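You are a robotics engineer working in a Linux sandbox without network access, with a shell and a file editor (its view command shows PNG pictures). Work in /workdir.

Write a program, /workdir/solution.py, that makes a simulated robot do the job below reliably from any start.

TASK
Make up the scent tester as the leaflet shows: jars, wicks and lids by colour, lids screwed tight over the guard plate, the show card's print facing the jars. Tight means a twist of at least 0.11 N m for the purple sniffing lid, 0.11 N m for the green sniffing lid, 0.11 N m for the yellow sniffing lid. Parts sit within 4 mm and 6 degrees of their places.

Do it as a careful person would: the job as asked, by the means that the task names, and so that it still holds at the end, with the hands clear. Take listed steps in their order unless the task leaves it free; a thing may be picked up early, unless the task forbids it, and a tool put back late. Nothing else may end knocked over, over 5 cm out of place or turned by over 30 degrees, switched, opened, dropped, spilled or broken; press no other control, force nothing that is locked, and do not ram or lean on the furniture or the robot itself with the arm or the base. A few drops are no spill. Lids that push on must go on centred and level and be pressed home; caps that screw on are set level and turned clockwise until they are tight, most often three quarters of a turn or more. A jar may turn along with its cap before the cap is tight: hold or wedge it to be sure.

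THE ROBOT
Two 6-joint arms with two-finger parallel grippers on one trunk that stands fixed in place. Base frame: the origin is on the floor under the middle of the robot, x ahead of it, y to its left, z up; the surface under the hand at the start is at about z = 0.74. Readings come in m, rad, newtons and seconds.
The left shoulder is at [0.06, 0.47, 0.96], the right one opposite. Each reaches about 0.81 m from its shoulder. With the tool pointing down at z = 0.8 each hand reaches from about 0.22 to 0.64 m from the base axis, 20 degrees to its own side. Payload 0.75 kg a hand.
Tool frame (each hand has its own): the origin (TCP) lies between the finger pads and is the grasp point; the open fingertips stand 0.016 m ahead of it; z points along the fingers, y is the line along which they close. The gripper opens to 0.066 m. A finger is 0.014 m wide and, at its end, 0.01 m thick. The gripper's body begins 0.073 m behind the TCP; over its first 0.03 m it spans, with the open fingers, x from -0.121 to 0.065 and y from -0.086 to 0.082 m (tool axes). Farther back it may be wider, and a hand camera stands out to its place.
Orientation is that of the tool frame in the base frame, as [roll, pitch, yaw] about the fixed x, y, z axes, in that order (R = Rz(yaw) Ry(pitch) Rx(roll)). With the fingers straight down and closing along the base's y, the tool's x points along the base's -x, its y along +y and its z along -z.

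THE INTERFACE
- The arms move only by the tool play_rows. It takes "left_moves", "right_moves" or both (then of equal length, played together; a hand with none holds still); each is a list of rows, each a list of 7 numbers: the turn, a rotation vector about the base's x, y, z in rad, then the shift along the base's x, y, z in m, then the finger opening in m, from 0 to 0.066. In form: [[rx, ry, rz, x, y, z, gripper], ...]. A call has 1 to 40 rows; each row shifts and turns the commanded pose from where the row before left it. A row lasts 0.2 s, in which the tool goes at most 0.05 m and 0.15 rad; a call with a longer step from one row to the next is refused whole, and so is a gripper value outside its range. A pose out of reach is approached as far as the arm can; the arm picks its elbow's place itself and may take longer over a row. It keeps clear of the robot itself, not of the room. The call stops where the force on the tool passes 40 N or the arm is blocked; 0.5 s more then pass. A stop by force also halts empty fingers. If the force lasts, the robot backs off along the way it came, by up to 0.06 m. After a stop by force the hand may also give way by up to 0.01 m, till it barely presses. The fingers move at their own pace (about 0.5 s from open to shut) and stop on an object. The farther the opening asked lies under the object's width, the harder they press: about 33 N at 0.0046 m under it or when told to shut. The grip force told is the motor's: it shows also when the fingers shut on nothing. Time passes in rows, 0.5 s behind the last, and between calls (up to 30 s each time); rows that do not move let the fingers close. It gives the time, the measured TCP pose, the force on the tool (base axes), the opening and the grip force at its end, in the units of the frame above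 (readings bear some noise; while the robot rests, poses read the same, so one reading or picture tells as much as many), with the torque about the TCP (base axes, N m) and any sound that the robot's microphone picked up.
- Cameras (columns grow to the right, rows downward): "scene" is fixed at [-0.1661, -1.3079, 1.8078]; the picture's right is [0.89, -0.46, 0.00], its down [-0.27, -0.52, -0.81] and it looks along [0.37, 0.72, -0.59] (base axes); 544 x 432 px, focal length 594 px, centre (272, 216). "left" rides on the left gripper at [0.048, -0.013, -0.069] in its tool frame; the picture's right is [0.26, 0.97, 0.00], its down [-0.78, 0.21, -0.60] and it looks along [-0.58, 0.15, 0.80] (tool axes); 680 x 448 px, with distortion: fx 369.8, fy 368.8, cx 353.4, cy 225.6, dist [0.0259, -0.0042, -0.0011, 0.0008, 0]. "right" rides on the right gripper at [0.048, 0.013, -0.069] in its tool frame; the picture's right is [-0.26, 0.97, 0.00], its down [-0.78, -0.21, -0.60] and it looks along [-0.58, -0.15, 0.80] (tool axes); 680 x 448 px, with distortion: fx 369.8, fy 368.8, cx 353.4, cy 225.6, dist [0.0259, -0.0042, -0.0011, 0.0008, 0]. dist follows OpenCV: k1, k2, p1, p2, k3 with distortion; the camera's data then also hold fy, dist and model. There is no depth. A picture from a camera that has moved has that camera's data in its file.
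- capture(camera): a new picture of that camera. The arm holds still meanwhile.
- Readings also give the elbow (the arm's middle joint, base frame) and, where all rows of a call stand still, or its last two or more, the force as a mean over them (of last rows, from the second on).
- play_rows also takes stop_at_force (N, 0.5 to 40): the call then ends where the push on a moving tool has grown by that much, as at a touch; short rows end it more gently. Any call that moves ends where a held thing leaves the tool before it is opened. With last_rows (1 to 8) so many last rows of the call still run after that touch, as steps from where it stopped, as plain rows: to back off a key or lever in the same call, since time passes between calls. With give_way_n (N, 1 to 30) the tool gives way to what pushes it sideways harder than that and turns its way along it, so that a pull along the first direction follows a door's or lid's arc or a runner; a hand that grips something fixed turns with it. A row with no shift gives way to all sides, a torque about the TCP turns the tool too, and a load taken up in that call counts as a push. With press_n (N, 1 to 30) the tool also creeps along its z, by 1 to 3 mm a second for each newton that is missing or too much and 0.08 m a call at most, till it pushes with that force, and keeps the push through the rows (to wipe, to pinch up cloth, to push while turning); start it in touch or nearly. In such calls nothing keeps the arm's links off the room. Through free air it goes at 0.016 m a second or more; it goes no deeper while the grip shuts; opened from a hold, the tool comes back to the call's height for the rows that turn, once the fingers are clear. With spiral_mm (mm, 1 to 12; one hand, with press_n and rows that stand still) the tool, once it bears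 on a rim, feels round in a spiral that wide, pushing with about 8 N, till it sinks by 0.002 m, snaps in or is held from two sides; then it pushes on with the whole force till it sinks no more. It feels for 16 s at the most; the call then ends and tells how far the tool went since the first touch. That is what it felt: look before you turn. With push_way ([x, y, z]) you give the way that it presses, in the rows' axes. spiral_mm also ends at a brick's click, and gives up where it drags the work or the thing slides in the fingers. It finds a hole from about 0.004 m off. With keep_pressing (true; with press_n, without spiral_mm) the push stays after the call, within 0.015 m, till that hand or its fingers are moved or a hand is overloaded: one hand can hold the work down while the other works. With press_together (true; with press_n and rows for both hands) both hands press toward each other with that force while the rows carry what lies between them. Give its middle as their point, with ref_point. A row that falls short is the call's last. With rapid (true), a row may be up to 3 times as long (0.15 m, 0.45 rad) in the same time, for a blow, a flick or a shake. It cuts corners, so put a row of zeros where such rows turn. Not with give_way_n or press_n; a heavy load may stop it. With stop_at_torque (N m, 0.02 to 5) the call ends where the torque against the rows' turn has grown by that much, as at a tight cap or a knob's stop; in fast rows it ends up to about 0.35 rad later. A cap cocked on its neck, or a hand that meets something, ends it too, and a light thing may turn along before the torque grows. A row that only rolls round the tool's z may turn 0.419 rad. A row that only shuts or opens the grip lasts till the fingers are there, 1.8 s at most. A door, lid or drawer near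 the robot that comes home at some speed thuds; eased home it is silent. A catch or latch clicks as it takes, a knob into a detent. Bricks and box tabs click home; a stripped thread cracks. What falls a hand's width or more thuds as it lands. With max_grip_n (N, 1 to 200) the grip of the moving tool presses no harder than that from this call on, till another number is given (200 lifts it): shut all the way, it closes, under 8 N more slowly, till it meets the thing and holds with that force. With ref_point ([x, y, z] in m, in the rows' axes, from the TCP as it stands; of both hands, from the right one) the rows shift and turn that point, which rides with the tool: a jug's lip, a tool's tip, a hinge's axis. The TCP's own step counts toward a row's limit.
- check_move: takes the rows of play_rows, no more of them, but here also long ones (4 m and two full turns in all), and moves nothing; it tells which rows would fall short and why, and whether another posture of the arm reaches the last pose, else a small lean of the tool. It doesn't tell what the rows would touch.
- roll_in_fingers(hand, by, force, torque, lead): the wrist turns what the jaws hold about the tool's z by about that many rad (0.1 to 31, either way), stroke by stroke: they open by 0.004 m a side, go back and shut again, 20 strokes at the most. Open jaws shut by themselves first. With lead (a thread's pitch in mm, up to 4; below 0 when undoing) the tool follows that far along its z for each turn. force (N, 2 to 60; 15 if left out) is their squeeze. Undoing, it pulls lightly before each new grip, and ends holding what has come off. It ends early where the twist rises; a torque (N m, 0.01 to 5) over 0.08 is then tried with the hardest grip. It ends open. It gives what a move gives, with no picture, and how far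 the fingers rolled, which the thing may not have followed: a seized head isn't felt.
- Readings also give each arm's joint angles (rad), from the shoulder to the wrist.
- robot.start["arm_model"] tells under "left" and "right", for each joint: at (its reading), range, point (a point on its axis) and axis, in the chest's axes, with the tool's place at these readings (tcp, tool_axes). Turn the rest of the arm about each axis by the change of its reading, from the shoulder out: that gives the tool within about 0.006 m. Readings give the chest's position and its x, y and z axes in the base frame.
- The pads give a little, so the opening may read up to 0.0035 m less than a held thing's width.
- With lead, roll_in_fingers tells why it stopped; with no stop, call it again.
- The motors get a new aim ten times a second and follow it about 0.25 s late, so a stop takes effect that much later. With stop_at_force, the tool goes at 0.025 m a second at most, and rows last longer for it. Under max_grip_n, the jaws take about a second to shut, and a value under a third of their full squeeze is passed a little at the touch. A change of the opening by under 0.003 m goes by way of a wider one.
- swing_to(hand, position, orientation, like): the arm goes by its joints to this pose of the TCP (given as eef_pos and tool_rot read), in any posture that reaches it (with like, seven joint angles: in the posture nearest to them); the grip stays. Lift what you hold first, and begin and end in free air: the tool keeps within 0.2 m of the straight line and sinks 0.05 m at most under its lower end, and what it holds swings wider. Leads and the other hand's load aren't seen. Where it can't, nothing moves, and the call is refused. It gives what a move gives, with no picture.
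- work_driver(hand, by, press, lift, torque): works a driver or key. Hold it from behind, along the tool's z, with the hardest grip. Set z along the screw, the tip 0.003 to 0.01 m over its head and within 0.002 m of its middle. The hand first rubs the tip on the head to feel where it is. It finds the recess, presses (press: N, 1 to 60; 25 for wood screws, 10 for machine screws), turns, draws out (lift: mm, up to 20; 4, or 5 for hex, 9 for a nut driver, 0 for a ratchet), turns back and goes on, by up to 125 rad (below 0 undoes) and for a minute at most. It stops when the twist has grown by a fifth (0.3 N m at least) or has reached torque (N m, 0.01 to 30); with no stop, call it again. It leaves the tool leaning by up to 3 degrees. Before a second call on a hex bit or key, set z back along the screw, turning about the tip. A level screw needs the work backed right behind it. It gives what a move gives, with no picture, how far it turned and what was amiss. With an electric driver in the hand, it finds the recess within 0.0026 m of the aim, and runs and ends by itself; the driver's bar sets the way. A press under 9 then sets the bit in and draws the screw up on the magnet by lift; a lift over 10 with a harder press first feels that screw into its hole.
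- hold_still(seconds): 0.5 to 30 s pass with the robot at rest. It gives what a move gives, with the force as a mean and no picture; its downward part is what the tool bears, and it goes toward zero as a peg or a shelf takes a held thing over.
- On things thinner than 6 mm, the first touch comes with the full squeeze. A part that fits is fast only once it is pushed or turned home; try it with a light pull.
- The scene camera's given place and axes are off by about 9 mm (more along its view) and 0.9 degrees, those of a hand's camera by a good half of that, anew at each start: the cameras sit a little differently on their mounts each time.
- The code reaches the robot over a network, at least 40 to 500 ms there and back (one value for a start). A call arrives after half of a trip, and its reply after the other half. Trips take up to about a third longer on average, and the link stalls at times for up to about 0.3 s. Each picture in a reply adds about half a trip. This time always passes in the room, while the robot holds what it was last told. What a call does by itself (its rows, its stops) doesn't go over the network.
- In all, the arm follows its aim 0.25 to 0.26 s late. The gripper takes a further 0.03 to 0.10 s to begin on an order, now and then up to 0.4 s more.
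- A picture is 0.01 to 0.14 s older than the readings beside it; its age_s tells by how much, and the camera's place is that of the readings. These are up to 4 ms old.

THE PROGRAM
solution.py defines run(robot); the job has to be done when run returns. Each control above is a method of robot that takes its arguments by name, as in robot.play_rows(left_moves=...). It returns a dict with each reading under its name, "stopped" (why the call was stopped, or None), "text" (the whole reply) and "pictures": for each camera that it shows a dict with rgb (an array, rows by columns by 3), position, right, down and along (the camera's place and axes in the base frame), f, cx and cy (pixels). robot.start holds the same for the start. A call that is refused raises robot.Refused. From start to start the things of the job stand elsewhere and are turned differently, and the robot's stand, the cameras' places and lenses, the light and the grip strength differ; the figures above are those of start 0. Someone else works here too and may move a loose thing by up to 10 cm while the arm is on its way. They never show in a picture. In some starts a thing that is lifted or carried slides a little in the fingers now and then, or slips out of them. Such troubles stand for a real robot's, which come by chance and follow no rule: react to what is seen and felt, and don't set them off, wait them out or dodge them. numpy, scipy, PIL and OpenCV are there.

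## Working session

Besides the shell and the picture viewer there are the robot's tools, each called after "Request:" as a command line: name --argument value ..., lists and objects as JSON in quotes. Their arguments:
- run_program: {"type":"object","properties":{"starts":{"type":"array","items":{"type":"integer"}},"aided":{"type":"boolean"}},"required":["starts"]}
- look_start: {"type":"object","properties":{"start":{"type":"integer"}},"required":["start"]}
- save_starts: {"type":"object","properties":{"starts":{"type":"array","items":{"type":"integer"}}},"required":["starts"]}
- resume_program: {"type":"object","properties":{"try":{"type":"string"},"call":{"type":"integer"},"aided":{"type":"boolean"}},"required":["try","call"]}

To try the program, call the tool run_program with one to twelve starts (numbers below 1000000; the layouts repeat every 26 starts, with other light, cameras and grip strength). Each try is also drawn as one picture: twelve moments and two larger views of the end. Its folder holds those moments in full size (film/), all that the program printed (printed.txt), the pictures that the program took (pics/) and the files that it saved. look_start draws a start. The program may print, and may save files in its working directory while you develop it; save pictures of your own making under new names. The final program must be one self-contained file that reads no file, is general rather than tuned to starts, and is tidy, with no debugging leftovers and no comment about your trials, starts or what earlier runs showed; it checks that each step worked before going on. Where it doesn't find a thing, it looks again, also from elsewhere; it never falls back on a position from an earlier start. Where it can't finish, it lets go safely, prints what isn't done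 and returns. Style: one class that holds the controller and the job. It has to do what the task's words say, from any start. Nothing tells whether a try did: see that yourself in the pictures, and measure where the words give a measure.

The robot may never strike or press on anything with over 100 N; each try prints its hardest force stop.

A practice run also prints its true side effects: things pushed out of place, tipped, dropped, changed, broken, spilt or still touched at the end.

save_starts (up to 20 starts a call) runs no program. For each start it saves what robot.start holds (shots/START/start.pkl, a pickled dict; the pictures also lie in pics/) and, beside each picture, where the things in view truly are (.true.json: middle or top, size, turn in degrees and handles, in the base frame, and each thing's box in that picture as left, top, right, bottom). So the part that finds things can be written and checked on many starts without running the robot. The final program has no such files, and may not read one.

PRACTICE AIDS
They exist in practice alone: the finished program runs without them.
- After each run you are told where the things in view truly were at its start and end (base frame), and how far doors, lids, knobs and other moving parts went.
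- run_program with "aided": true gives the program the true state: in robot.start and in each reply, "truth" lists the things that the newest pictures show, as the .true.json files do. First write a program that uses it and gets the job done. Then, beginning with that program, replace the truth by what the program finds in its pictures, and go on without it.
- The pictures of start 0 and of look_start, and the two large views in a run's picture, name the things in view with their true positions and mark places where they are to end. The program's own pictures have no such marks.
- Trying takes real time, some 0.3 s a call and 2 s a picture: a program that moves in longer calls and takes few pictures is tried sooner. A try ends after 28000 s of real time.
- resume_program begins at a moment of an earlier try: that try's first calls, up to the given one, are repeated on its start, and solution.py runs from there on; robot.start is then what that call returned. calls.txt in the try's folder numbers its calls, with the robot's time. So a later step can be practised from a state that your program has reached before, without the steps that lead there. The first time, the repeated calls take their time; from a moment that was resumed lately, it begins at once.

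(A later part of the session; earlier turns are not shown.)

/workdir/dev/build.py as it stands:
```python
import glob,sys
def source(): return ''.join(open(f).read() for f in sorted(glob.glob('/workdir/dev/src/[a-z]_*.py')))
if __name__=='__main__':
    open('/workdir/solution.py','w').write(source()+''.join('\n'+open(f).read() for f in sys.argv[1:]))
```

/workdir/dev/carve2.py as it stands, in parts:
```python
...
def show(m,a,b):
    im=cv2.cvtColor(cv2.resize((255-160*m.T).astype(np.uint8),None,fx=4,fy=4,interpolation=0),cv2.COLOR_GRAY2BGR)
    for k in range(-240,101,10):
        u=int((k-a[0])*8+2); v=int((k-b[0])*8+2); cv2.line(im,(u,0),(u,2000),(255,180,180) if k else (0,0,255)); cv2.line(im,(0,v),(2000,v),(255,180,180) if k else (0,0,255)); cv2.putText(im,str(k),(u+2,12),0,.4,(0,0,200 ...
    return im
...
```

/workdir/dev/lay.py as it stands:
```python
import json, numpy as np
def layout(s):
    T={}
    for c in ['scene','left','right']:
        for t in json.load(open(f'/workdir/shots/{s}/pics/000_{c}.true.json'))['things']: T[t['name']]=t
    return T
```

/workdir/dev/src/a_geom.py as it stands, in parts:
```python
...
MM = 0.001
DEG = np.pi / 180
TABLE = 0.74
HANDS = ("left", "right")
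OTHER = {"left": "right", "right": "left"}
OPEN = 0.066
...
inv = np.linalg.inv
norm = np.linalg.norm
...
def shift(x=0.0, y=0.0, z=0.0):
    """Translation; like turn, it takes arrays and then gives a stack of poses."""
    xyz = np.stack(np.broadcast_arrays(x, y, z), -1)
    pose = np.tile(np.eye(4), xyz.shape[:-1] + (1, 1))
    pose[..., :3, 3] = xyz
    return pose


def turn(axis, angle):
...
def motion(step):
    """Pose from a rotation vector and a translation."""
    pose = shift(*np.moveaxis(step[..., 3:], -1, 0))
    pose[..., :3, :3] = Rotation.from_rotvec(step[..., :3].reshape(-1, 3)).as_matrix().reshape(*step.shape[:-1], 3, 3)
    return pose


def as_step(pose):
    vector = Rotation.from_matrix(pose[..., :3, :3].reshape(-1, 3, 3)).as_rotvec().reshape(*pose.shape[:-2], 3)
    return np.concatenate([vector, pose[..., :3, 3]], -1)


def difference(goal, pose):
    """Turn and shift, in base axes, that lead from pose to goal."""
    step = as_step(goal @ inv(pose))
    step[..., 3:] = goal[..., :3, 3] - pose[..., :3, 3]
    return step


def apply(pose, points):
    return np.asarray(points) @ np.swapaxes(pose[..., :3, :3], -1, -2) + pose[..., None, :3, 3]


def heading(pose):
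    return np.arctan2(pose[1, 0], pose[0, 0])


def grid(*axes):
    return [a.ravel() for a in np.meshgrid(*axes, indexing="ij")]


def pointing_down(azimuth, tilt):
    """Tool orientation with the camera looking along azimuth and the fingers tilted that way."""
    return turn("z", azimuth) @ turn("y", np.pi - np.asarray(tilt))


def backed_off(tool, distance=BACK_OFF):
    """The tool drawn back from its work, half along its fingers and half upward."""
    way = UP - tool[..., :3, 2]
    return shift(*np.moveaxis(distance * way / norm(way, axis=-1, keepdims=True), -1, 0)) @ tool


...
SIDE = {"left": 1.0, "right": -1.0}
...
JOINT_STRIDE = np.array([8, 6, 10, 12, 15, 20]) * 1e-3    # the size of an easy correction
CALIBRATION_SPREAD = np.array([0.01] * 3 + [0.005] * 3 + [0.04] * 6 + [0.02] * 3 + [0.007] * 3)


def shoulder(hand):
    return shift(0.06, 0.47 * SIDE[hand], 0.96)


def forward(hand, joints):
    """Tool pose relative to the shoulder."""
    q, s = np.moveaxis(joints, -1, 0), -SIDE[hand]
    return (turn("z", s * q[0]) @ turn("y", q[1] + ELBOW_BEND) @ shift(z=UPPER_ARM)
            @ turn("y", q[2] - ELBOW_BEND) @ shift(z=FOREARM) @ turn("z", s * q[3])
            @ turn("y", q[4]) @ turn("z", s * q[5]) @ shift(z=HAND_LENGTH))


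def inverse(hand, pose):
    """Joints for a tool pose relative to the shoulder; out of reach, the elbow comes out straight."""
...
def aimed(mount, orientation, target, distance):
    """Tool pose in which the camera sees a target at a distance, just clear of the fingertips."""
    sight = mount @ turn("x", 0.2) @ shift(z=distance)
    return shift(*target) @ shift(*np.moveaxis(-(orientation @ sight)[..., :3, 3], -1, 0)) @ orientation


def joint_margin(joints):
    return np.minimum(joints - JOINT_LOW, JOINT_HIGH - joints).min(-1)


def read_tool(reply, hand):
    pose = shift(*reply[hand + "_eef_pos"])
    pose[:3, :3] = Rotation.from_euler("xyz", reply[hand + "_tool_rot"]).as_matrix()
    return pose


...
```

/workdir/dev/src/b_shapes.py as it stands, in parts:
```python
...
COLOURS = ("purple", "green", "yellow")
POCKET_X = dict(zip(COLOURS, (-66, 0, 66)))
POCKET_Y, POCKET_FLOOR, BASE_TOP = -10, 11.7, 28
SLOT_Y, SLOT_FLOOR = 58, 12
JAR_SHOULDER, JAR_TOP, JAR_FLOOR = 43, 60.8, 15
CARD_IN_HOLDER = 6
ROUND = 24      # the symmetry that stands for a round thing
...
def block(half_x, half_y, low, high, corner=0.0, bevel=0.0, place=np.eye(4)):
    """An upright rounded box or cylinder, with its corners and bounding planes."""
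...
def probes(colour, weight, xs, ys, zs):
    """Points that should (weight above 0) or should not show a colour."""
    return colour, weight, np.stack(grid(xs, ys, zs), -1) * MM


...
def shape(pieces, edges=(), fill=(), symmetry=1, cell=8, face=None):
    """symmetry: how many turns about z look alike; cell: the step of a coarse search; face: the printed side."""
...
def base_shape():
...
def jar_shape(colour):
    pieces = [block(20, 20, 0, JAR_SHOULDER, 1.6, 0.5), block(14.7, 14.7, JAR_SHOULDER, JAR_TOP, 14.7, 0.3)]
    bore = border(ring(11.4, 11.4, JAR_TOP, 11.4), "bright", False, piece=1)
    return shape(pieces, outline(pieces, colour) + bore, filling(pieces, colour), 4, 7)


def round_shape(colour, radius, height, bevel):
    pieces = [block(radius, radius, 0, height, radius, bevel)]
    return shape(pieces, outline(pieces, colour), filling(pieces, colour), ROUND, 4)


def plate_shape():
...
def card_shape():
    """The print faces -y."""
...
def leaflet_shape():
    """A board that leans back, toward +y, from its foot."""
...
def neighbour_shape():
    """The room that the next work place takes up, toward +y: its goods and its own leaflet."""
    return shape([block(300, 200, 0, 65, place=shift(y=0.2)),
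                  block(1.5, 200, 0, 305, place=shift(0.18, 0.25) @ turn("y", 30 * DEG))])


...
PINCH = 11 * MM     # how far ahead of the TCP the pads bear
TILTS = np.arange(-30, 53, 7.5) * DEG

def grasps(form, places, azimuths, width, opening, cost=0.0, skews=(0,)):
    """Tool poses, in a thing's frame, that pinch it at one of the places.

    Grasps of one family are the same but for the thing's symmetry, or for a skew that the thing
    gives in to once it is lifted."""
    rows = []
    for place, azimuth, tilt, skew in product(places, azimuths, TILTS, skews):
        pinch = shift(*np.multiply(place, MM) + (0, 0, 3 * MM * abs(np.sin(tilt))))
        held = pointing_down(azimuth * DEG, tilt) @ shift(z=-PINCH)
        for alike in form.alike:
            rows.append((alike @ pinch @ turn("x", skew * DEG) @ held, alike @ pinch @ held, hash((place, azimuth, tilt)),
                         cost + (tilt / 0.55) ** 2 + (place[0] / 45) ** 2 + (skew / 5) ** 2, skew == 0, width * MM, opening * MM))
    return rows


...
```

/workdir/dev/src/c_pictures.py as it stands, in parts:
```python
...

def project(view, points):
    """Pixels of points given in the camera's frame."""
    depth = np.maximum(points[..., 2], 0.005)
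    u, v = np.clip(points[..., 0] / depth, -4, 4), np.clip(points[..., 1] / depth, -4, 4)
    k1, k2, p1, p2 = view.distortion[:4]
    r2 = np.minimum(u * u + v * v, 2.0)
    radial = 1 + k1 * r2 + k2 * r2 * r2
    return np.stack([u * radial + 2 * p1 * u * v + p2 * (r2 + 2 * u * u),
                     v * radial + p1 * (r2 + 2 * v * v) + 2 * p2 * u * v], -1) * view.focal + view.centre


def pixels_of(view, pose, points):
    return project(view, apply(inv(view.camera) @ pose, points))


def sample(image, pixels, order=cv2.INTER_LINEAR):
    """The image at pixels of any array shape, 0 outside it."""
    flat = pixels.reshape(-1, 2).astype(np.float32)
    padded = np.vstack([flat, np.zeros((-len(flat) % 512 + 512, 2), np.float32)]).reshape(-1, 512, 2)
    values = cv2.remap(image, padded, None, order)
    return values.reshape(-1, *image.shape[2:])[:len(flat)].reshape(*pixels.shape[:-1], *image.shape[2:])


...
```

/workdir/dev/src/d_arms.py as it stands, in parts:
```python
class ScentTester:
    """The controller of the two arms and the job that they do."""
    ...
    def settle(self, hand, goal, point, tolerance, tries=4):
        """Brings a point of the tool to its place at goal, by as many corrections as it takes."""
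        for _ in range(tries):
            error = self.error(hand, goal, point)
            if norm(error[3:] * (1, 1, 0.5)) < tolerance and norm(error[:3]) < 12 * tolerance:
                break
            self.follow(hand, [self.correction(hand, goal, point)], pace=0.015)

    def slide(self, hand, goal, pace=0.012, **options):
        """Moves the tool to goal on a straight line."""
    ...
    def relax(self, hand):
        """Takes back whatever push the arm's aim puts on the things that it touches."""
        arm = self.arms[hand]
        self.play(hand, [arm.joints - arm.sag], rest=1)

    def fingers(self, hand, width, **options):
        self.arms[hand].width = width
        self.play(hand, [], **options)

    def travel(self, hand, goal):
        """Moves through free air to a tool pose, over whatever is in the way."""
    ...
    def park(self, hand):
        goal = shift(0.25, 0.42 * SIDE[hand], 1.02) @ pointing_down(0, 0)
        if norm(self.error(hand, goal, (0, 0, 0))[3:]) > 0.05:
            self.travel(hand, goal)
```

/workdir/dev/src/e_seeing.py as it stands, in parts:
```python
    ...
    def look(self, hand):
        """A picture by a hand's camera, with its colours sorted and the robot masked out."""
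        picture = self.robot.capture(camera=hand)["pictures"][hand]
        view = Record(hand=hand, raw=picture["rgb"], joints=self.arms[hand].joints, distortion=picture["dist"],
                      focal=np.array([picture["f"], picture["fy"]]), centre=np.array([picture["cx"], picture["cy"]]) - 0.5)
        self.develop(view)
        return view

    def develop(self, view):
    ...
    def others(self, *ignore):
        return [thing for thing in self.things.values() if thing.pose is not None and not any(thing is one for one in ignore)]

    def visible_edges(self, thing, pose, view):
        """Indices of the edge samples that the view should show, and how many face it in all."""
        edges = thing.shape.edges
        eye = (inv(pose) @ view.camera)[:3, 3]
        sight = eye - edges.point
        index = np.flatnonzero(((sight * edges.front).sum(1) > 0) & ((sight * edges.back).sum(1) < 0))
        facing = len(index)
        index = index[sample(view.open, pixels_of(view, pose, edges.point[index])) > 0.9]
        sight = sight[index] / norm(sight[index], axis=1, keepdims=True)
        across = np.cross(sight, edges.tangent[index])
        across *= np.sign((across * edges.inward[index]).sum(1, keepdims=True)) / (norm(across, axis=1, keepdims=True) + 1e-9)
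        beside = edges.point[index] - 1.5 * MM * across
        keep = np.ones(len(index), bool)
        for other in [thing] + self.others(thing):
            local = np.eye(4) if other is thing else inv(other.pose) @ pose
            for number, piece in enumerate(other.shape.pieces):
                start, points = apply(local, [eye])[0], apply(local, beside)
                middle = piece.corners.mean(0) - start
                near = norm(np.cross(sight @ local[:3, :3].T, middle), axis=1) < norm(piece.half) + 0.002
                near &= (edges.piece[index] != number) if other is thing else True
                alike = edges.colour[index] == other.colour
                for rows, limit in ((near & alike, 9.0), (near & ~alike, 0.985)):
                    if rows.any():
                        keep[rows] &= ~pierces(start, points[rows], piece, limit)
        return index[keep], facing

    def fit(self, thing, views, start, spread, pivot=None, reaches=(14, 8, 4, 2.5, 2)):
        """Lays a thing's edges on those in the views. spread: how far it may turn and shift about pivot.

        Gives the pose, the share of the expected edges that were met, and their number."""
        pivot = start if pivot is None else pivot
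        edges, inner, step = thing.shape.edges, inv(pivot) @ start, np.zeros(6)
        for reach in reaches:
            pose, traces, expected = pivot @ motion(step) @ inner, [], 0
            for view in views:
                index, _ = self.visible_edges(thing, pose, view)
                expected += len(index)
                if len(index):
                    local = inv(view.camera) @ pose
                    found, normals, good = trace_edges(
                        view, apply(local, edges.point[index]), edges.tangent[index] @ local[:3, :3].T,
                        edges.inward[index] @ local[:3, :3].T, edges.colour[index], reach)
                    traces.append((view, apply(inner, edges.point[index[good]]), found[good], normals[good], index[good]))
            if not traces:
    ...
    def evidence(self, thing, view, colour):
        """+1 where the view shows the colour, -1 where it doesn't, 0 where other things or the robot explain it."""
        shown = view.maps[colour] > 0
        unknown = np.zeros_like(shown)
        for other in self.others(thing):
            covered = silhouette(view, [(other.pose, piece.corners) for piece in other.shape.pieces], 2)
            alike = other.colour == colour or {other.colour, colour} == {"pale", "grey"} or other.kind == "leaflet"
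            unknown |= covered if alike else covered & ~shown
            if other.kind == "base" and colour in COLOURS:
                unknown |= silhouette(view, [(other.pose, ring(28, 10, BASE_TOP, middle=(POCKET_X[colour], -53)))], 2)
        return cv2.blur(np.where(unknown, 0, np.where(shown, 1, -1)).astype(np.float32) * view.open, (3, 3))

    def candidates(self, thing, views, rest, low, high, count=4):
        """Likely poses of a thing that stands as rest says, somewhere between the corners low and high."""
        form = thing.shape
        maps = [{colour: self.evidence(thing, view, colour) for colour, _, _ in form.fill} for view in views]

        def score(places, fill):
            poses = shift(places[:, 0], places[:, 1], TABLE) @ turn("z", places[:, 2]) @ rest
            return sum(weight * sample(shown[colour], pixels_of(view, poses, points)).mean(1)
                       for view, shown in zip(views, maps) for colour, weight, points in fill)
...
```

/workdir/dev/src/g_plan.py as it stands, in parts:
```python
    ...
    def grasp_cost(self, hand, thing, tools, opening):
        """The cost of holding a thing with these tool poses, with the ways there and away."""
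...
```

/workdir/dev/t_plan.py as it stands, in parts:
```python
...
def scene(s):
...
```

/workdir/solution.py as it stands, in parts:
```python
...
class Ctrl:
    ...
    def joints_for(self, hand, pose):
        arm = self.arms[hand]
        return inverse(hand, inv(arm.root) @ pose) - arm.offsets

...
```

```bash
cd /workdir/dev; python3 - <<'E'
p='src/b_shapes.py'; s=open(p).read()
a=s.index('def grasps(form')
s=s[:a]+'''def grasps(form, xs, y, z, azimuths, width, opening, cost=0.0, skews=(0,), stiffness=5):
    """Tool poses, in a thing's frame, that pinch it at a place.

    Grasps of one family are the same but for the thing's symmetry, or for a skew of the fingers
    that the thing gives in to when it is lifted."""
    copy, x, azimuth, tilt, skew = grid(range(form.symmetry), xs, azimuths, TILTS, skews)
    lift = 3 * abs(np.sin(tilt)) + (opening / 2 - 4) * abs(np.sin(skew * DEG)) * (z < 12)
    place = form.alike[copy] @ shift(x * MM, y * MM, z * MM) @ turn("z", azimuth * DEG)
    hand = pointing_down(0, tilt) @ shift(z=-PINCH)
    return dict(pick=shift(z=lift * MM) @ place @ turn("x", skew * DEG) @ hand, held=shift(z=lift * MM) @ place @ hand,
                family=np.c_[x, 0 * x + y, 0 * x + z, azimuth, tilt], square=skew == 0,
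                cost=cost + (tilt / 0.55) ** 2 + (x / 60) ** 2 + (skew / stiffness) ** 2,
                width=np.full(len(x), width * MM), opening=np.full(len(x), opening * MM))


def make_things():
    things = {}

    def add(name, colour, form, *holds, guide=0):
        """guide: how far a thing goes down from where it first meets its place."""
        sets = [grasps(form, *hold) for hold in holds]
        table = Record(**{key: np.concatenate([one[key] for one in sets]) for key in sets[0]}) if sets else None
        if sets:
            table.family = np.unique(table.family, axis=0, return_inverse=True)[1].ravel()
        things[name] = Record(name=name, kind=name.split()[-1], colour=colour, shape=form, grasps=table, guide=guide * MM,
                              pose=None, seat=None)
    add("base", "pale", base_shape())
    add("leaflet", "pale", leaflet_shape())
    add("holder", "wood", shape([block(90, 30, 0, 6), block(86, 9, 6, 24)]))
    for hand in HANDS:
        add(hand + " neighbour", "any", neighbour_shape())
    for colour in COLOURS:
        add(colour + " jar", colour, jar_shape(colour), ([0], 0, 29, [0], 40, 54),
            ([0], 0, 52, range(0, 90, 15), 29.4, 46, 2.5), guide=BASE_TOP - POCKET_FLOOR)
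        add(colour + " wick", colour, round_shape(colour, 9.5, 42.4, 1), ([0], 0, 37, [0], 19, 36), guide=28)
        add(colour + " lid", colour, round_shape(colour, 19.3, 15.8, 0.3), ([0], 0, 9, [0], 39, 54), guide=8)
    add("plate", "grey", plate_shape(), (range(-45, 46, 15), 0, 9.5, [0], 49, 64),
        ((-66, 0, 66), 20.2, 9, (0, 180), 8.5, 19, 1.0, range(-30, 31, 5), 25), guide=JAR_TOP - JAR_SHOULDER)
    add("card", "teal", card_shape(), (range(-60, 61, 20), 0, 94, (0, 180), 3, 24, 0.0, range(-12, 13, 3)),
        guide=BASE_TOP - SLOT_FLOOR)
    return things
'''
open(p,'w').write(s)

p='src/e_seeing.py'; s=open(p).read()
s=s.replace('''        self.develop(view)
        return view
''','''        self.develop(view)
        return view
''')
s=s.replace('''        for other in [thing] + self.others(thing):
''','''        for other in [thing] + self.bystanders(thing):
''').replace('''        for other in self.others(thing):
            covered''','''        for other in self.bystanders(thing):
            covered''')
s=s.replace('''    def visible_edges(''','''    def bystanders(self, thing):
        return [other for other in self.others(thing) if other.kind != "neighbour"]

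    def visible_edges(''')
s=s.replace('"""Indices of the edge samples that the view should show, and how many face it in all."""','"""Indices of the edge samples that the view should show."""').replace('        facing = len(index)\n','').replace('return index[keep], facing','return index[keep]').replace('index, _ = self.visible_edges','index = self.visible_edges')
a=s.index('    def candidates(')
s=s[:a]+'''    def candidates(self, thing, views, rest, low, high, count=3):
        """Likely poses of a thing that stands as rest says, with x, y and yaw between low and high."""
        form = thing.shape
        maps = [{colour: self.evidence(thing, view, colour) for colour, _, _ in form.fill} for view in views]

        def score(places, fill):
            poses, total = shift(places[:, 0], places[:, 1], TABLE) @ turn("z", places[:, 2]) @ rest, 0.0
            for view, shown in zip(views, maps):
                merit = sum(weight * sample(shown[colour], pixels_of(view, poses, points)).mean(1) for colour, weight, points in fill)
                if form.face is not None:
                    merit *= ((view.camera[:3, 3] - poses[:, :3, 3]) * (poses[:, :3, :3] @ form.face)).sum(1) > 0
                total += merit
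            return total
        span = high[2] - low[2]
        yaws = low[2] + np.linspace(0, span, int(span * max(norm(piece.half) for piece in form.pieces) / 0.014) + 1, endpoint=False)
        x, y = grid(np.arange(low[0], high[0], form.cell), np.arange(low[1], high[1], form.cell))
        colour, _, points = form.fill[0]
        heart = apply(rest, points).mean(0) * (0, 0, 1) + np.stack(grid((-0.6, 0.6), (-0.6, 0.6), [0]), -1) * (
            0.04 if thing.kind == "plate" else form.cell)
        glimpsed = sum(sample(shown[colour], pixels_of(view, shift(x, y, TABLE), heart)).max(1) > 0.5
                       for view, shown in zip(views, maps)) > 0
        if not glimpsed.any():
            return []
        places = np.array([np.c_[x[glimpsed], y[glimpsed], np.full(glimpsed.sum(), yaw)] for yaw in yaws])
        sparse = [(colour, weight, points[::1 + len(points) // 9]) for colour, weight, points in form.fill]
        scores = np.concatenate([score(row, sparse) for row in places])
        places, results = places.reshape(-1, 3), []
        for _ in range(count + 2):
            place = places[scores.argmax()]
            turned = abs((places[:, 2] - place[2] + span / 2) % span - span / 2)
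            scores[(norm(places[:, :2] - place[:2], axis=1) < 0.02) & (turned < 0.5)] = -np.inf
            for size in (0.6, 0.5, 0.3, 0.15):
                trials = place + np.stack(grid(*[(0, -size, size)] * 3), -1) * (form.cell, form.cell, span / len(yaws))
                merits = score(trials, form.fill)
                place = trials[merits.argmax()]
            if all(norm((place - other) * (1, 1, 0.05)) > 0.005 for _, other in results):
                results.append((merits.max(), place))
        return [shift(*place[:2], TABLE) @ turn("z", place[2]) @ rest
                for merit, place in sorted(results, key=lambda result: -result[0])[:count] if merit > 0.2]

    def put(self, thing, pose):
        """Notes where a thing is, and with the base, all that is seated in it."""
        thing.pose = pose
        if thing.kind == "base":
            for part in self.things.values():
                if part.seat is not None:
                    part.pose = pose @ part.seat
        elif thing.seat is not None:
            thing.seat = inv(self.things["base"].pose) @ pose

    def locate(self, thing, views, low=(0.29, -0.55), high=(0.8, 0.45)):
        """Seeks a thing on the table in these views; tells whether it was found."""
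        rest, yaws, spread = np.eye(4), (0, 2 * np.pi / thing.shape.symmetry), ON_TABLE
        if thing.kind == "leaflet":
            low, high, yaws = (0.6, -0.3), (0.9, 0.2), (-1.8, -1.35)
        if thing.kind == "card":
            rest, spread = shift(z=CARD_IN_HOLDER * MM), IN_HOLDER
        fits = []
        for pose in self.candidates(thing, views, rest, (*low, yaws[0]), (*high, yaws[1]), 5 if thing.kind == "leaflet" else 3):
            if thing.kind == "card":
                self.things["holder"].pose = pose @ inv(rest)
            fits.append(self.fit(thing, views, pose, spread))
        best = max(fits, key=lambda fit: fit.met * fit.share, default=None)
        found = best is not None and best.share > 0.35 and best.met > 20
        if found:
            self.put(thing, best.pose)
        if thing.kind == "card":
            self.things["holder"].pose = shift(*best.pose[:2, 3], TABLE) @ turn("z", heading(best.pose)) if found else None
        return found

    def survey_poses(self, hand):
        side, mount = SIDE[hand], self.arms[hand].mount
        for target, azimuth, tilt in (((0.44, 0.02), -0.5, -0.05), ((0.43, 0.27), -0.1, -0.1), ((0.6, 0.1), -0.8, 0.15),
                                      ((0.6, 0.26), 0.5, 0.15)):
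            yield aimed(mount, pointing_down(azimuth * side, tilt), (target[0], target[1] * side - 0.04, TABLE), 0.38)

    def survey(self):
        """Looks over the table, from one place after another, till everything on it is found."""
        order = ["base", "card", "leaflet"] + [f"{colour} {kind}" for kind in ("jar", "lid", "wick") for colour in COLOURS] + ["plate"]
        for attempt in range(3):
            missing = [self.things[name] for name in order if self.things[name].pose is None]
            if not missing:
                break
            views = []
            for hand in HANDS:
                self.park(OTHER[hand])
                for pose in self.survey_poses(hand):
                    aside = shift(0.45, 0, 0) @ turn("z", (0, 0.35, -0.35)[attempt]) @ shift(-0.45, 0, 0)
                    self.travel(hand, aside @ pose)
                    views.append(self.look(hand))
            for thing in missing:
                self.locate(thing, views)
        for hand in HANDS:
            side, zone = SIDE[hand], self.things[hand + " neighbour"]
            reach = max((apply(thing.pose, thing.shape.corners)[:, 1] * side).max() for thing in self.bystanders(self.things["leaflet"]))
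            reach = max(reach + 0.05, 0 if zone.pose is None else zone.pose[1, 3] * side)
            zone.pose = shift(0.55, reach * side, TABLE) @ np.diag([1, side, 1, 1])
        return [name for name in order if self.things[name].pose is None]

    def sight(self, thing, view, spread=NEAR):
        """Measures a thing anew from close by. If it isn't about where it was, RuntimeError is raised."""
        if thing.shape.symmetry == ROUND:
            spread = spread * (1, 1, 0.01, 1, 1, 1)
        fit = self.fit(thing, [view], thing.pose, spread)
        if fit.share > 0.55 or fit.expected < 15:
            self.put(thing, fit.pose)
            return
        middle = thing.pose[:2, 3]
        if not self.locate(thing, [view], middle - 0.13, middle + 0.13):
            thing.pose = None
        raise RuntimeError(f"the {thing.name} isn't where it was")

    def measure_held(self, hand, views):
        """Finds how the held thing lies in the fingers."""
        arm, thing = self.arms[hand], self.arms[hand].held
        pivot, fits = self.tool(hand) @ shift(z=PINCH), []
        for swing, x, z in [(0, 0, 0)] + list(product((0, -0.15, 0.15, -0.3, 0.3), (0, -0.005, 0.005), (0.002, 0.008))):
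            start = pivot @ shift(x, 0, z) @ turn("y", swing) @ inv(pivot) @ thing.pose
            fits.append(self.fit(thing, views, start, IN_FINGERS, pivot))
            if fits[-1].share > 0.8:
                break
        best = max(fits, key=lambda fit: fit.met * fit.share)
        if best.share < 0.45:
            raise RuntimeError(f"the {thing.name} can't be made out in the fingers")
        thing.pose, arm.grip = best.pose, inv(self.tool(hand)) @ best.pose
'''
open(p,'w').write(s)
p='src/c_pictures.py'; s=open(p).read()
s=s.replace('''

def project(''','''
# How far a fit may turn and shift a thing, about and along its x, y and z.
UNCALIBRATED = np.array([0.06, 0.06, 0.1, 0.01, 0.01, 0.015])
ON_TABLE = np.array([0.002, 0.002, 0.3, 0.01, 0.01, 0.0003])
IN_HOLDER = np.array([0.03, 0.002, 0.1, 0.005, 0.005, 0.0005])
NEAR = np.array([0.005, 0.005, 0.1, 0.004, 0.004, 0.001])
SEATED = np.array([0.01, 0.01, 0.02, 0.0005, 0.0005, 0.0003])
RELEASED = np.array([0.08, 0.08, 0.08, 0.003, 0.003, 0.004])
IN_FINGERS = np.array([0.02, 0.1, 0.02, 0.003, 0.001, 0.003])


def project(''',1); open(p,'w').write(s)
E
cat > src/f_calib.py <<'E'

    # ------------------------------------------------------------ calibrating

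    def solve_calibration(self, sightings):
        """Fits each arm's camera mount, joint offsets and shoulder to what it saw of the base.

        Gives how far each sighting is from the fit, in units of its noise."""
        base = self.things["base"]
        spread = np.r_[CALIBRATION_SPREAD, CALIBRATION_SPREAD, 0.05, 0.05, 0.3]
        first, values = shift(*base.pose[:2, 3], TABLE) @ turn("z", heading(base.pose)), np.zeros(len(spread))

        def unpack(values, hand):
            own = values[..., 18 * HANDS.index(hand):][..., :18]
            return (self.arms[hand].given_mount @ motion(own[..., :6]), own[..., 6:12], shoulder(hand) @ motion(own[..., 12:]),
                    first @ shift(values[..., 36], values[..., 37]) @ turn("z", values[..., 38]))
        for sweep in range(12):
            trials, misses = values + np.vstack([0 * spread, 1e-6 * np.eye(len(spread))]), []
            for hand, joints, seen in sightings:
                mount, offsets, root, place = unpack(trials, hand)
                misses.append(as_step(inv(place) @ root @ forward(hand, joints + offsets) @ mount @ seen) / SIGHTING_NOISE)
            misses = np.stack(misses, 1)
            sizes = norm(misses[0], axis=1)
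            misses = (misses / np.hypot(1, sizes / 4 * (sweep > 3))[:, None]).reshape(len(trials), -1)
            slope = (misses[1:] - misses[0]) / 1e-6
            values -= np.linalg.solve(slope @ slope.T + np.diag(spread ** -2.0), slope @ misses[0] + values / spread ** 2)
        for hand, arm in self.arms.items():
            arm.mount, arm.offsets, arm.root, base.pose = unpack(values, hand)
        return sizes

    def see_base(self, hand, whites):
        """Measures the base in a new picture, however badly the arm is calibrated. Gives a sighting, or None."""
        arm, base = self.arms[hand], self.things["base"]
        view = self.look(hand)
        if not whites:
            brightness = view.raw.min(2)
            arm.white = np.median(view.raw[brightness >= np.percentile(brightness, 97)], 0)
            self.develop(view)

        def refine(pose):
            for reaches in ((20, 14, 10, 6), (10, 6, 4, 2.5, 2)):
                fit = self.fit(base, [view], pose, UNCALIBRATED, reaches=reaches)
                pose = fit.pose
            return fit
        fits = [refine(base.pose)] if whites else []
        if not fits or fits[0].share < 0.8:
            fits += map(refine, self.candidates(base, [view], np.eye(4), (0.3, -0.35, 0), (0.68, 0.3, 2 * np.pi)))
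        best = max(fits, key=lambda fit: fit.met * fit.share, default=None)
        if best is None or best.share < 0.68 or best.met < 200:
            return None
        pixels = pixels_of(view, best.pose, probes("pale", 1, range(-80, 81, 20), (22, 32, 42), [BASE_TOP])[2])
        whites += list(sample(view.raw, pixels)[sample(view.open, pixels) > 0.9])
        arm.white = np.median(whites, 0) if whites else arm.white
        if base.pose is None:
            base.pose = best.pose
        return hand, view.joints, inv(view.camera) @ best.pose

    def calibration_postures(self, hand):
        """Joints from which the camera looks at the base from well above everything on the table."""
        target = self.things["base"].pose[:3, 3] + (0, 0, 0.02)
        azimuth, tilt, roll, distance = grid(np.linspace(-1.3, 1.3, 9), np.linspace(-0.5, 0.3, 5), (-0.4, 0, 0.4), (0.21, 0.27))
        radial = np.arctan2(*(target - shoulder(hand)[:3, 3])[1::-1])
        orientations = turn("z", radial + azimuth) @ turn("x", roll) @ pointing_down(0, tilt)
        tools = aimed(self.arms[hand].mount, orientations, target, 1.0)
        sights = aimed(self.arms[hand].mount, orientations, target, 0.0)
        tools = sights + (tools - sights) * distance[:, None, None]
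        joints = self.joints_for(hand, tools)
        return joints[(joint_margin(joints) > 0.02) & (abs(joints[:, 3]) < 1.1) & (tools[:, 2, 3] > 0.895) & (tools[:, 0, 3] < 0.5)]

    def calibrate(self):
        """Tells whether both arms now know where their tools and cameras are."""
        base = self.things["base"]
        for attempt in range(3):
            sightings, base.pose = [], None
            for hand in HANDS:
                self.park(OTHER[hand])
                whites, visited, count = [], [], 0
                overviews = list(self.survey_poses(hand))
                while count < 8 and len(visited) < 14 and (count or overviews):
                    if count:
                        postures = self.calibration_postures(hand)
                        novelty = norm((postures[:, None] - visited) * (2, 1.5, 1, 1, 1, 0.7), axis=2).min(1)
                        self.travel(hand, self.tool(hand, postures[novelty.argmax()]))
                    else:
                        self.travel(hand, overviews.pop(0))
                    visited.append(self.arms[hand].joints)
                    sighting = self.see_base(hand, whites)
                    if sighting:
                        sightings.append(sighting)
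                        sizes, count = self.solve_calibration(sightings), count + 1
                        if sizes.max() > 25:
                            break
                if count < 6 or (sizes > 8).sum() > 1 or sizes.max() > 25:
                    break
            else:
                for arm in self.arms.values():
                    arm.calibrated = True
                return True
        return False
E
cat > src/h_handle.py <<'E'

    # ------------------------------------------------------------ handling

    def pick(self, hand, thing, grasp):
        arm, table = self.arms[hand], thing.grasps
        pinch, planned = (0, 0, PINCH), thing.pose
        spread = IN_HOLDER if thing.kind == "card" else NEAR
        self.park(OTHER[hand])
        arm.width = OPEN
        self.travel(hand, backed_off(thing.pose @ table.pick[grasp]))
        self.sight(thing, self.look(hand), spread)
        if norm(difference(thing.pose, planned) * (1, 1, 1, 15, 15, 15)) > 0.15:
            raise RuntimeError(f"the {thing.name} has moved")
        arm.width = table.opening[grasp]
        self.settle(hand, backed_off(thing.pose @ table.pick[grasp], 0.022), pinch, 1.2 * MM)
        self.sight(thing, self.look(hand), spread)
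        self.slide(hand, backed_off(thing.pose @ table.pick[grasp], MM))
        self.settle(hand, thing.pose @ table.pick[grasp], pinch, 0.9 * MM, 3)
        self.fingers(hand, 0.0)
        if not -4.5 * MM < arm.opening - table.width[grasp] < 3 * MM:
            raise RuntimeError(f"the fingers shut to {arm.opening:.4f} on the {thing.name}")
        thing.seat, arm.held, arm.grip = None, thing, inv(table.held[grasp])
        self.slide(hand, shift(z=0.035) @ self.tool(hand))

    def goal(self, thing):
        """Where a part belongs."""
        base = self.things["base"].pose
        if thing.kind == "jar":
            return base @ shift(POCKET_X[thing.colour] * MM, POCKET_Y * MM, POCKET_FLOOR * MM)
        if thing.kind == "card":
            return base @ shift(0, SLOT_Y * MM, SLOT_FLOOR * MM)
        necks = np.array([apply(jar.seat, [(0, 0, JAR_TOP * MM)])[0] for jar in self.supports(thing)])
        rim = base @ shift(*necks.mean(0)[:2], (POCKET_FLOOR + JAR_TOP) * MM)
        if thing.kind == "plate":
            return rim @ turn("z", np.arctan2(*(necks[2] - necks[0])[1::-1])) @ shift(z=-(JAR_TOP - JAR_SHOULDER + 12) * MM)
        return rim @ shift(z=-thing.guide)

    def supports(self, thing):
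        colours = {"plate": COLOURS, "wick": [thing.colour], "lid": [thing.colour]}.get(thing.kind, [])
        return [self.things[colour + " jar"] for colour in colours]

    def align(self, hand, spin, aside):
        """Holds the thing just above its place, measuring both anew till they agree. Gives the tool's pose at home."""
        arm, thing = self.arms[hand], self.arms[hand].held
        for count in range(4):
            view = self.look(hand)
            self.measure_held(hand, [view])
            self.sight(self.things["base"], view)
            for jar in self.supports(thing):
                self.sight(jar, view, SEATED)
            home = shift(*aside) @ self.goal(thing) @ spin @ inv(arm.grip)
            above = shift(z=thing.guide + 0.005) @ home
            error = self.error(hand, above, arm.grip[:3, 3])
            if norm(error[3:] * (1, 1, 0.3)) < 0.7 * MM and norm(error[:3]) < 0.6 * DEG:
                break
            self.settle(hand, above, arm.grip[:3, 3], 0.55 * MM, 5)
        return home

    def height_over(self, hand, home):
        return -self.error(hand, home, self.arms[hand].grip[:3, 3])[5]

    def lower(self, hand, home):
        """Sinks the held thing into its place, gently; tells whether it got there."""
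        guide = self.arms[hand].held.guide
        self.slide(hand, shift(z=guide - 0.007) @ home, pace=0.005, free=False)
        if self.height_over(hand, home) > guide - 0.0035:
            return False
        for beyond in (0.003, 0.008, 0.014):
            self.slide(hand, shift(z=-beyond) @ home, pace=0.008, free=False)
            if self.height_over(hand, home) < 0.0015:
                return True
        return False

    def release(self, hand):
        """Lets go, draws back and takes a picture."""
        arm = self.arms[hand]
        self.relax(hand)
        arm.held = None
        self.fingers(hand, min(arm.opening + (0.009 if arm.opening < 0.012 else 0.016), OPEN))
        tool = self.tool(hand)
        self.slide(hand, backed_off(tool, 0.02))
        self.slide(hand, backed_off(tool), pace=0.02)
        self.fingers(hand, OPEN)
        return self.look(hand)

    def best_spin(self, hand, place):
        """Of the ways in which the held thing fits a place, the handiest; None if there is none."""
        arm, thing = self.arms[hand], self.arms[hand].held
        cost = self.grasp_cost(hand, thing, place @ thing.shape.alike @ inv(arm.grip), arm.opening + 0.012)
        return thing.shape.alike[cost.argmin()] if np.isfinite(cost.min()) else None

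    def set_down(self, hand, place):
        arm, thing = self.arms[hand], self.arms[hand].held
        place = place @ self.best_spin(hand, place)
        self.travel(hand, shift(z=0.03) @ place @ inv(arm.grip))
        self.measure_held(hand, [self.look(hand)])
        home = place @ inv(arm.grip)
        self.settle(hand, shift(z=0.008) @ home, arm.grip[:3, 3], 2 * MM)
        self.slide(hand, shift(z=-0.005) @ home, pace=0.005, free=False)
        view = self.release(hand)
        thing.pose = shift(*thing.pose[:2, 3], TABLE) @ turn("z", heading(thing.pose))
        self.sight(thing, view)

    def fit_in(self, hand):
        arm, thing = self.arms[hand], self.arms[hand].held
        spin = self.best_spin(hand, self.goal(thing))
        self.travel(hand, shift(z=thing.guide + 0.02) @ self.goal(thing) @ spin @ inv(arm.grip))
        for aside in np.array([(0, 0), (0, 0), (1, 0), (-1, 0), (0, 1), (0, -1)]) * MM:
            home = self.align(hand, spin, aside)
            if self.lower(hand, home):
                break
            self.relax(hand)
            self.slide(hand, shift(z=thing.guide + 0.008) @ home)
        else:
            raise RuntimeError(f"the {thing.name} won't go into its place")
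        view = self.release(hand)
        base = self.things["base"]
        thing.seat = inv(base.pose) @ thing.pose
        self.sight(base, view)
        if thing.kind != "wick":
            self.sight(thing, view, RELEASED)

    def bring(self, thing):
        for _ in range(4):
            plan = self.plan(thing, self.goal(thing))
            self.pick(plan.hand, thing, plan.grasp)
            if plan.final:
                return self.fit_in(plan.hand)
            self.set_down(plan.hand, plan.place)
E
python3 - <<'E'
p='/workdir/dev/src/a_geom.py'; s=open(p).read()
s=s.replace('''[0.007] * 3)
''','''[0.007] * 3)
SIGHTING_NOISE = np.array([0.002] * 3 + [0.0003] * 3)
''');open(p,'w').write(s)
E
cat > hooks.py <<'E'
import pickle, time, os, traceback
np.set_printoptions(linewidth=220, formatter={'float': lambda v: '%6.2f' % v})
LOG = open('log.txt', 'w', buffering=1)
def log(*a): print(*a, file=LOG)
class Counting:
    def __init__(s, robot): s.r = robot; s.start = robot.start; s.Refused = robot.Refused; s.n = 0; s.pics = 0; s.clock = 0; s.truth = {}; s.tr(robot.start)
    def tr(s, d):
        t = d.get('truth', []); t = t['things'] if isinstance(t, dict) else t
        for x in t: s.truth[x['name']] = x
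    def __getattr__(s, k):
        def f(**kw):
            s.n += 1; d = getattr(s.r, k)(**kw); s.clock = d.get('clock', s.clock); s.tr(d)
            if k == 'capture': s.pics += 1
            if d.get('stopped'): log('   STOP', s.n, d['stopped'])
            if 'sound' in d.get('text', '').lower() or 'heard' in d.get('text', '').lower(): log('   SOUND', s.n, [l for l in d['text'].split('\n') if 'sound' in l.lower() or 'heard' in l.lower()])
            return d
        return f
def st(v): return 'r[%5.1f %5.1f %5.1f] t[%6.1f %6.1f %6.1f]' % (*(v[:3] / DEG), *(v[3:] / MM))
def wrap(name, after):
    f = getattr(ScentTester, name, None)
    if f is None: return
    def g(self, *a, **k):
        pre = {n: t.pose for n, t in self.things.items()}
        try: r = f(self, *a, **k)
        except RuntimeError as e:
            if not getattr(e, 'seen', 0): log('!!', self.robot.n, name, e); e.seen = 1
            raise
        m = after(self, r, pre, *a, **k)
        if m: log('%4d p%-3d %6.1f %s %s' % (self.robot.n, self.robot.pics, self.robot.clock, name, m))
        return r
    setattr(ScentTester, name, g)
def _fit(s, r, pre, t, views, *a, **k): s.last = r; s.nfit = getattr(s, 'nfit', 0) + 1
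def _look(s, r, pre, hand):
    s.view = r; s.nfit = 0
    os.makedirs('v', exist_ok=True)
    pickle.dump(dict(hand=hand, camera=r.camera, joints=r.joints, focal=r.focal, centre=r.centre, distortion=r.distortion, arms={h: {k: (v.name if k == 'held' and v else v) for k, v in vars(a).items()} for h, a in s.arms.items()}, poses=pre, seats={n: t.seat for n, t in s.things.items()}, n=s.robot.n), open('v/%03d.pkl' % s.robot.pics, 'wb'))
def lastfit(s): return 'share %.2f met %d n%d' % (s.last.share, s.last.met, s.nfit)
def fm(s, h): return 'F%s M%s' % (np.array(s.reply[h + '_force']), np.array(s.reply[h + '_moment']))
wrap('fit', _fit); wrap('look', _look)
wrap('see_base', lambda s, r, pre, h, w: '%s %s %s' % (h, bool(r), lastfit(s) if hasattr(s, 'last') else ''))
wrap('solve_calibration', lambda s, r, pre, x: str(r) if len(r) in (8, 16) or r.max() > 8 else '')
wrap('locate', lambda s, r, pre, t, *a: '%s %s %s' % (t.name, r, '' if t.pose is None else '%s %.0f' % (t.pose[:3, 3] / MM, heading(t.pose) / DEG)))
wrap('sight', lambda s, r, pre, t, *a: '%s %s %s%s' % (t.name, lastfit(s), st(difference(t.pose, pre[t.name])), '' if t.seat is None else ' seat ' + st(as_step(t.seat))))
wrap('measure_held', lambda s, r, pre, h, v: '%s %s' % (lastfit(s), st(as_step(inv(s.tool(h) @ shift(z=PINCH)) @ s.arms[h].held.pose @ inv(pre[s.arms[h].held.name]) @ s.tool(h) @ shift(z=PINCH)))))
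wrap('settle', lambda s, r, pre, h, g, p, *a: st(s.error(h, g, p)))
wrap('slide', lambda s, r, pre, h, g, **k: '%s %s' % (st(s.error(h, g, (0, 0, 0))), fm(s, h)))
wrap('travel', lambda s, r, pre, h, g: '%s %s q%s' % (h, st(s.error(h, g, (0, 0, 0))), s.arms[h].joints))
wrap('fingers', lambda s, r, pre, h, w, **k: '%.1f -> %.1f %.1fN' % (w / MM, s.arms[h].opening / MM, s.reply[h + '_finger_force']))
wrap('lower', lambda s, r, pre, h, home: '%s %.1f' % (r, s.height_over(h, home) / MM))
wrap('plan', lambda s, r, pre, t, g: '======== %s %s cost %.1f final %s tilt %.0f w %.0f sq %s' % (t.name, r.hand, r.cost, r.final, np.arccos(-t.grasps.pick[r.grasp][2, 2]) / DEG, t.grasps.width[r.grasp] / MM, t.grasps.square[r.grasp]))
def save(s, tag):
    pickle.dump(dict(n=s.robot.n, arms={h: {k: (v.name if k == 'held' and v else v) for k, v in vars(a).items()} for h, a in s.arms.items()}, things={n: (t.pose, t.seat) for n, t in s.things.items()}), open('ck_%s.pkl' % tag.replace(' ', '_'), 'wb')); log('CHECKPOINT', tag, s.robot.n)
def load(robot):
    """Resumes from the checkpoint named in /workdir/dev/resume.txt whose joints match."""
    import glob
    s = ScentTester.__new__(ScentTester); s.robot = robot; s.things = make_things(); s.reply = robot.start
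    q = {h: inverse(h, inv(shoulder(h)) @ read_tool(robot.start, h)) for h in HANDS}
    C = [(max(abs(c['arms'][h]['joints'] - q[h]).max() for h in HANDS), -os.path.getmtime(f), f, c) for f in glob.glob('/workdir/runs/*/ck_*.pkl') for c in [pickle.load(open(f, 'rb'))]]
    d, _, f, c = min(C, key=lambda x: (round(x[0], 2), x[1])); log('RESUME', f, d)
    for n, (p, z) in c['things'].items():
        if n in s.things: s.things[n].pose, s.things[n].seat = p, z
    s.arms = {h: Record(**a) for h, a in c['arms'].items()}
    for a in s.arms.values(): a.held = s.things[a.held] if a.held else None
    robot.n = c['n']; return s
E
cat > e7.py <<'E'
def run(robot):
    robot = Counting(robot); s = ScentTester(robot)
    try:
        print('calibrated', s.calibrate()); print('missing', s.survey()); save(s, 'survey')
        for n in [c + ' ' + k for k in ('jar', 'wick') for c in COLOURS] + ['plate']:
            for k in range(3):
                try: s.bring(s.things[n]); break
                except RuntimeError as e:
                    print(n, e)
                    if 'where it was' not in str(e) and 'moved' not in str(e): raise
                    if any(a.held for a in s.arms.values()) or s.things[n].seat is not None: raise
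                    s.survey()
            save(s, n)
    except Exception: log(traceback.format_exc()); print(traceback.format_exc()[-300:])
    print(robot.n, robot.pics, robot.clock)
E
python3 build.py hooks.py e7.py; python3 -c "import ast;ast.parse(open('/workdir/solution.py').read())"; python3 t_plan.py 0 23 12
python3 - <<'E'
from t_plan import *
j=scene(0)
for h in HANDS:
    for T in j.survey_poses(h): print(h,T[:3,3]*1e3,joint_margin(j.joints_for(h,T)),j.joints_for(h,T))
    for s in (0,1,5,14,21): print(len(scene(s).calibration_postures(h)),end=' ')
E
```

```text
0 pj:L38(4) gj:R30(3) yj:L7>R0(1) pw:L23(3) gw:L52(6) yw:L7>R7(1) pp:R7ns>R7(1) pl:R7(2) gl:R0(1) yl:R0(1) cc:R7(1) 35s
23 pj:L7(2) gj:L15(2) yj:L30n(4) pw:L7(2) gw:L30(3) yw:L30(3) pp:R38ns>R23(2) pl:R15(2) gl:R0(1) yl:R0(1) cc:R7(1) 36s
12 pj:L23(2) gj:L23(2) yj:L7>R0(1) pw:L7(2) gw:L15(2) yw:L30(3) pp:L38ns>R7(1) pl:R23(3) gl:R15(2) yl:R0(1) cc:R23(2) 33s
left [344.00   0.03 1019.40] -0.38 [  1.02   0.94   0.20   0.03   2.05   0.53]
left [347.79 209.66 1023.74] 0.5296800861315163 [  0.71   0.15   1.50   0.06   1.57   0.60]
left [476.84 145.98 995.19] 0.4858426683455568 [  0.65   0.51   1.06   0.02   1.42  -0.15]
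left [484.21 124.33 995.19] 0.14845445679993485 [  0.74   0.70   0.73  -0.14   1.66   1.22]
23 72 17 5 43 right [343.12 -80.41 1019.45] 0.4166183372244605 [  0.93   0.48   1.03   0.02   1.68   0.44]
right [346.83 -289.67 1023.84] 0.5642548751094045 [  0.54  -0.00   1.70   0.04   1.54   0.43]
right [476.12 -226.60 995.04] 0.7638118256721012 [  0.51   0.33   1.34   0.04   1.32  -0.30]
right [483.42 -203.80 995.04] 0.5689565806479193 [  0.61   0.46   1.15  -0.14   1.47   1.12]
73 38 54 76 42 
```

```bash
cd /workdir/dev; python3 - <<'E'
p='src/e_seeing.py'; s=open(p).read()
s=s.replace("((0.44, 0.02), -0.5, -0.05), ((0.43, 0.27), -0.1, -0.1)","((0.44, 0.06), -0.6, 0.1), ((0.43, 0.27), -0.1, -0.1)"); open(p,'w').write(s)
p='src/f_calib.py'; s=open(p).read()
s=s.replace("np.linspace(-0.5, 0.3, 5), (-0.4, 0, 0.4), (0.21, 0.27))","np.linspace(-0.5, 0.5, 6), (-0.4, -0.2, 0, 0.2, 0.4), (0.2, 0.25, 0.3))")
s=s.replace('''        tools = aimed(self.arms[hand].mount, orientations, target, 1.0)
        sights = aimed(self.arms[hand].mount, orientations, target, 0.0)
        tools = sights + (tools - sights) * distance[:, None, None]
''','''        tools = aimed(self.arms[hand].mount, orientations, target, distance)
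''')
open(p,'w').write(s)
E
python3 - <<'E'
from t_plan import *
j=scene(0)
for h in HANDS:
    for T in j.survey_poses(h): print(h,T[:3,3]*1e3,joint_margin(j.joints_for(h,T)),j.joints_for(h,T))
    for s in (0,1,5,14,21): print(len(scene(s).calibration_postures(h)),end=' ')
E
python3 build.py hooks.py e7.py
```

```text
left [312.89  72.50 1002.24] 0.6988922665323951 [  1.02   0.33   1.32  -0.04   1.40   0.43]
left [347.79 209.66 1023.74] 0.5296800861315163 [  0.71   0.15   1.50   0.06   1.57   0.60]
left [476.84 145.98 995.19] 0.4858426683455568 [  0.65   0.51   1.06   0.02   1.42  -0.15]
left [484.21 124.33 995.19] 0.14845445679993485 [  0.74   0.70   0.73  -0.14   1.66   1.22]
75 246 51 29 141 right [312.06 -152.96 1002.14] 0.7964456262802027 [  0.91   0.10   1.64  -0.03   1.30   0.32]
right [346.83 -289.67 1023.84] 0.5642548751094045 [  0.54  -0.00   1.70   0.04   1.54   0.43]
right [476.12 -226.60 995.04] 0.7638118256721012 [  0.51   0.33   1.34   0.04   1.32  -0.30]
right [483.42 -203.80 995.04] 0.5689565806479193 [  0.61   0.46   1.15  -0.14   1.47   1.12]
246 127 183 253 133 
```

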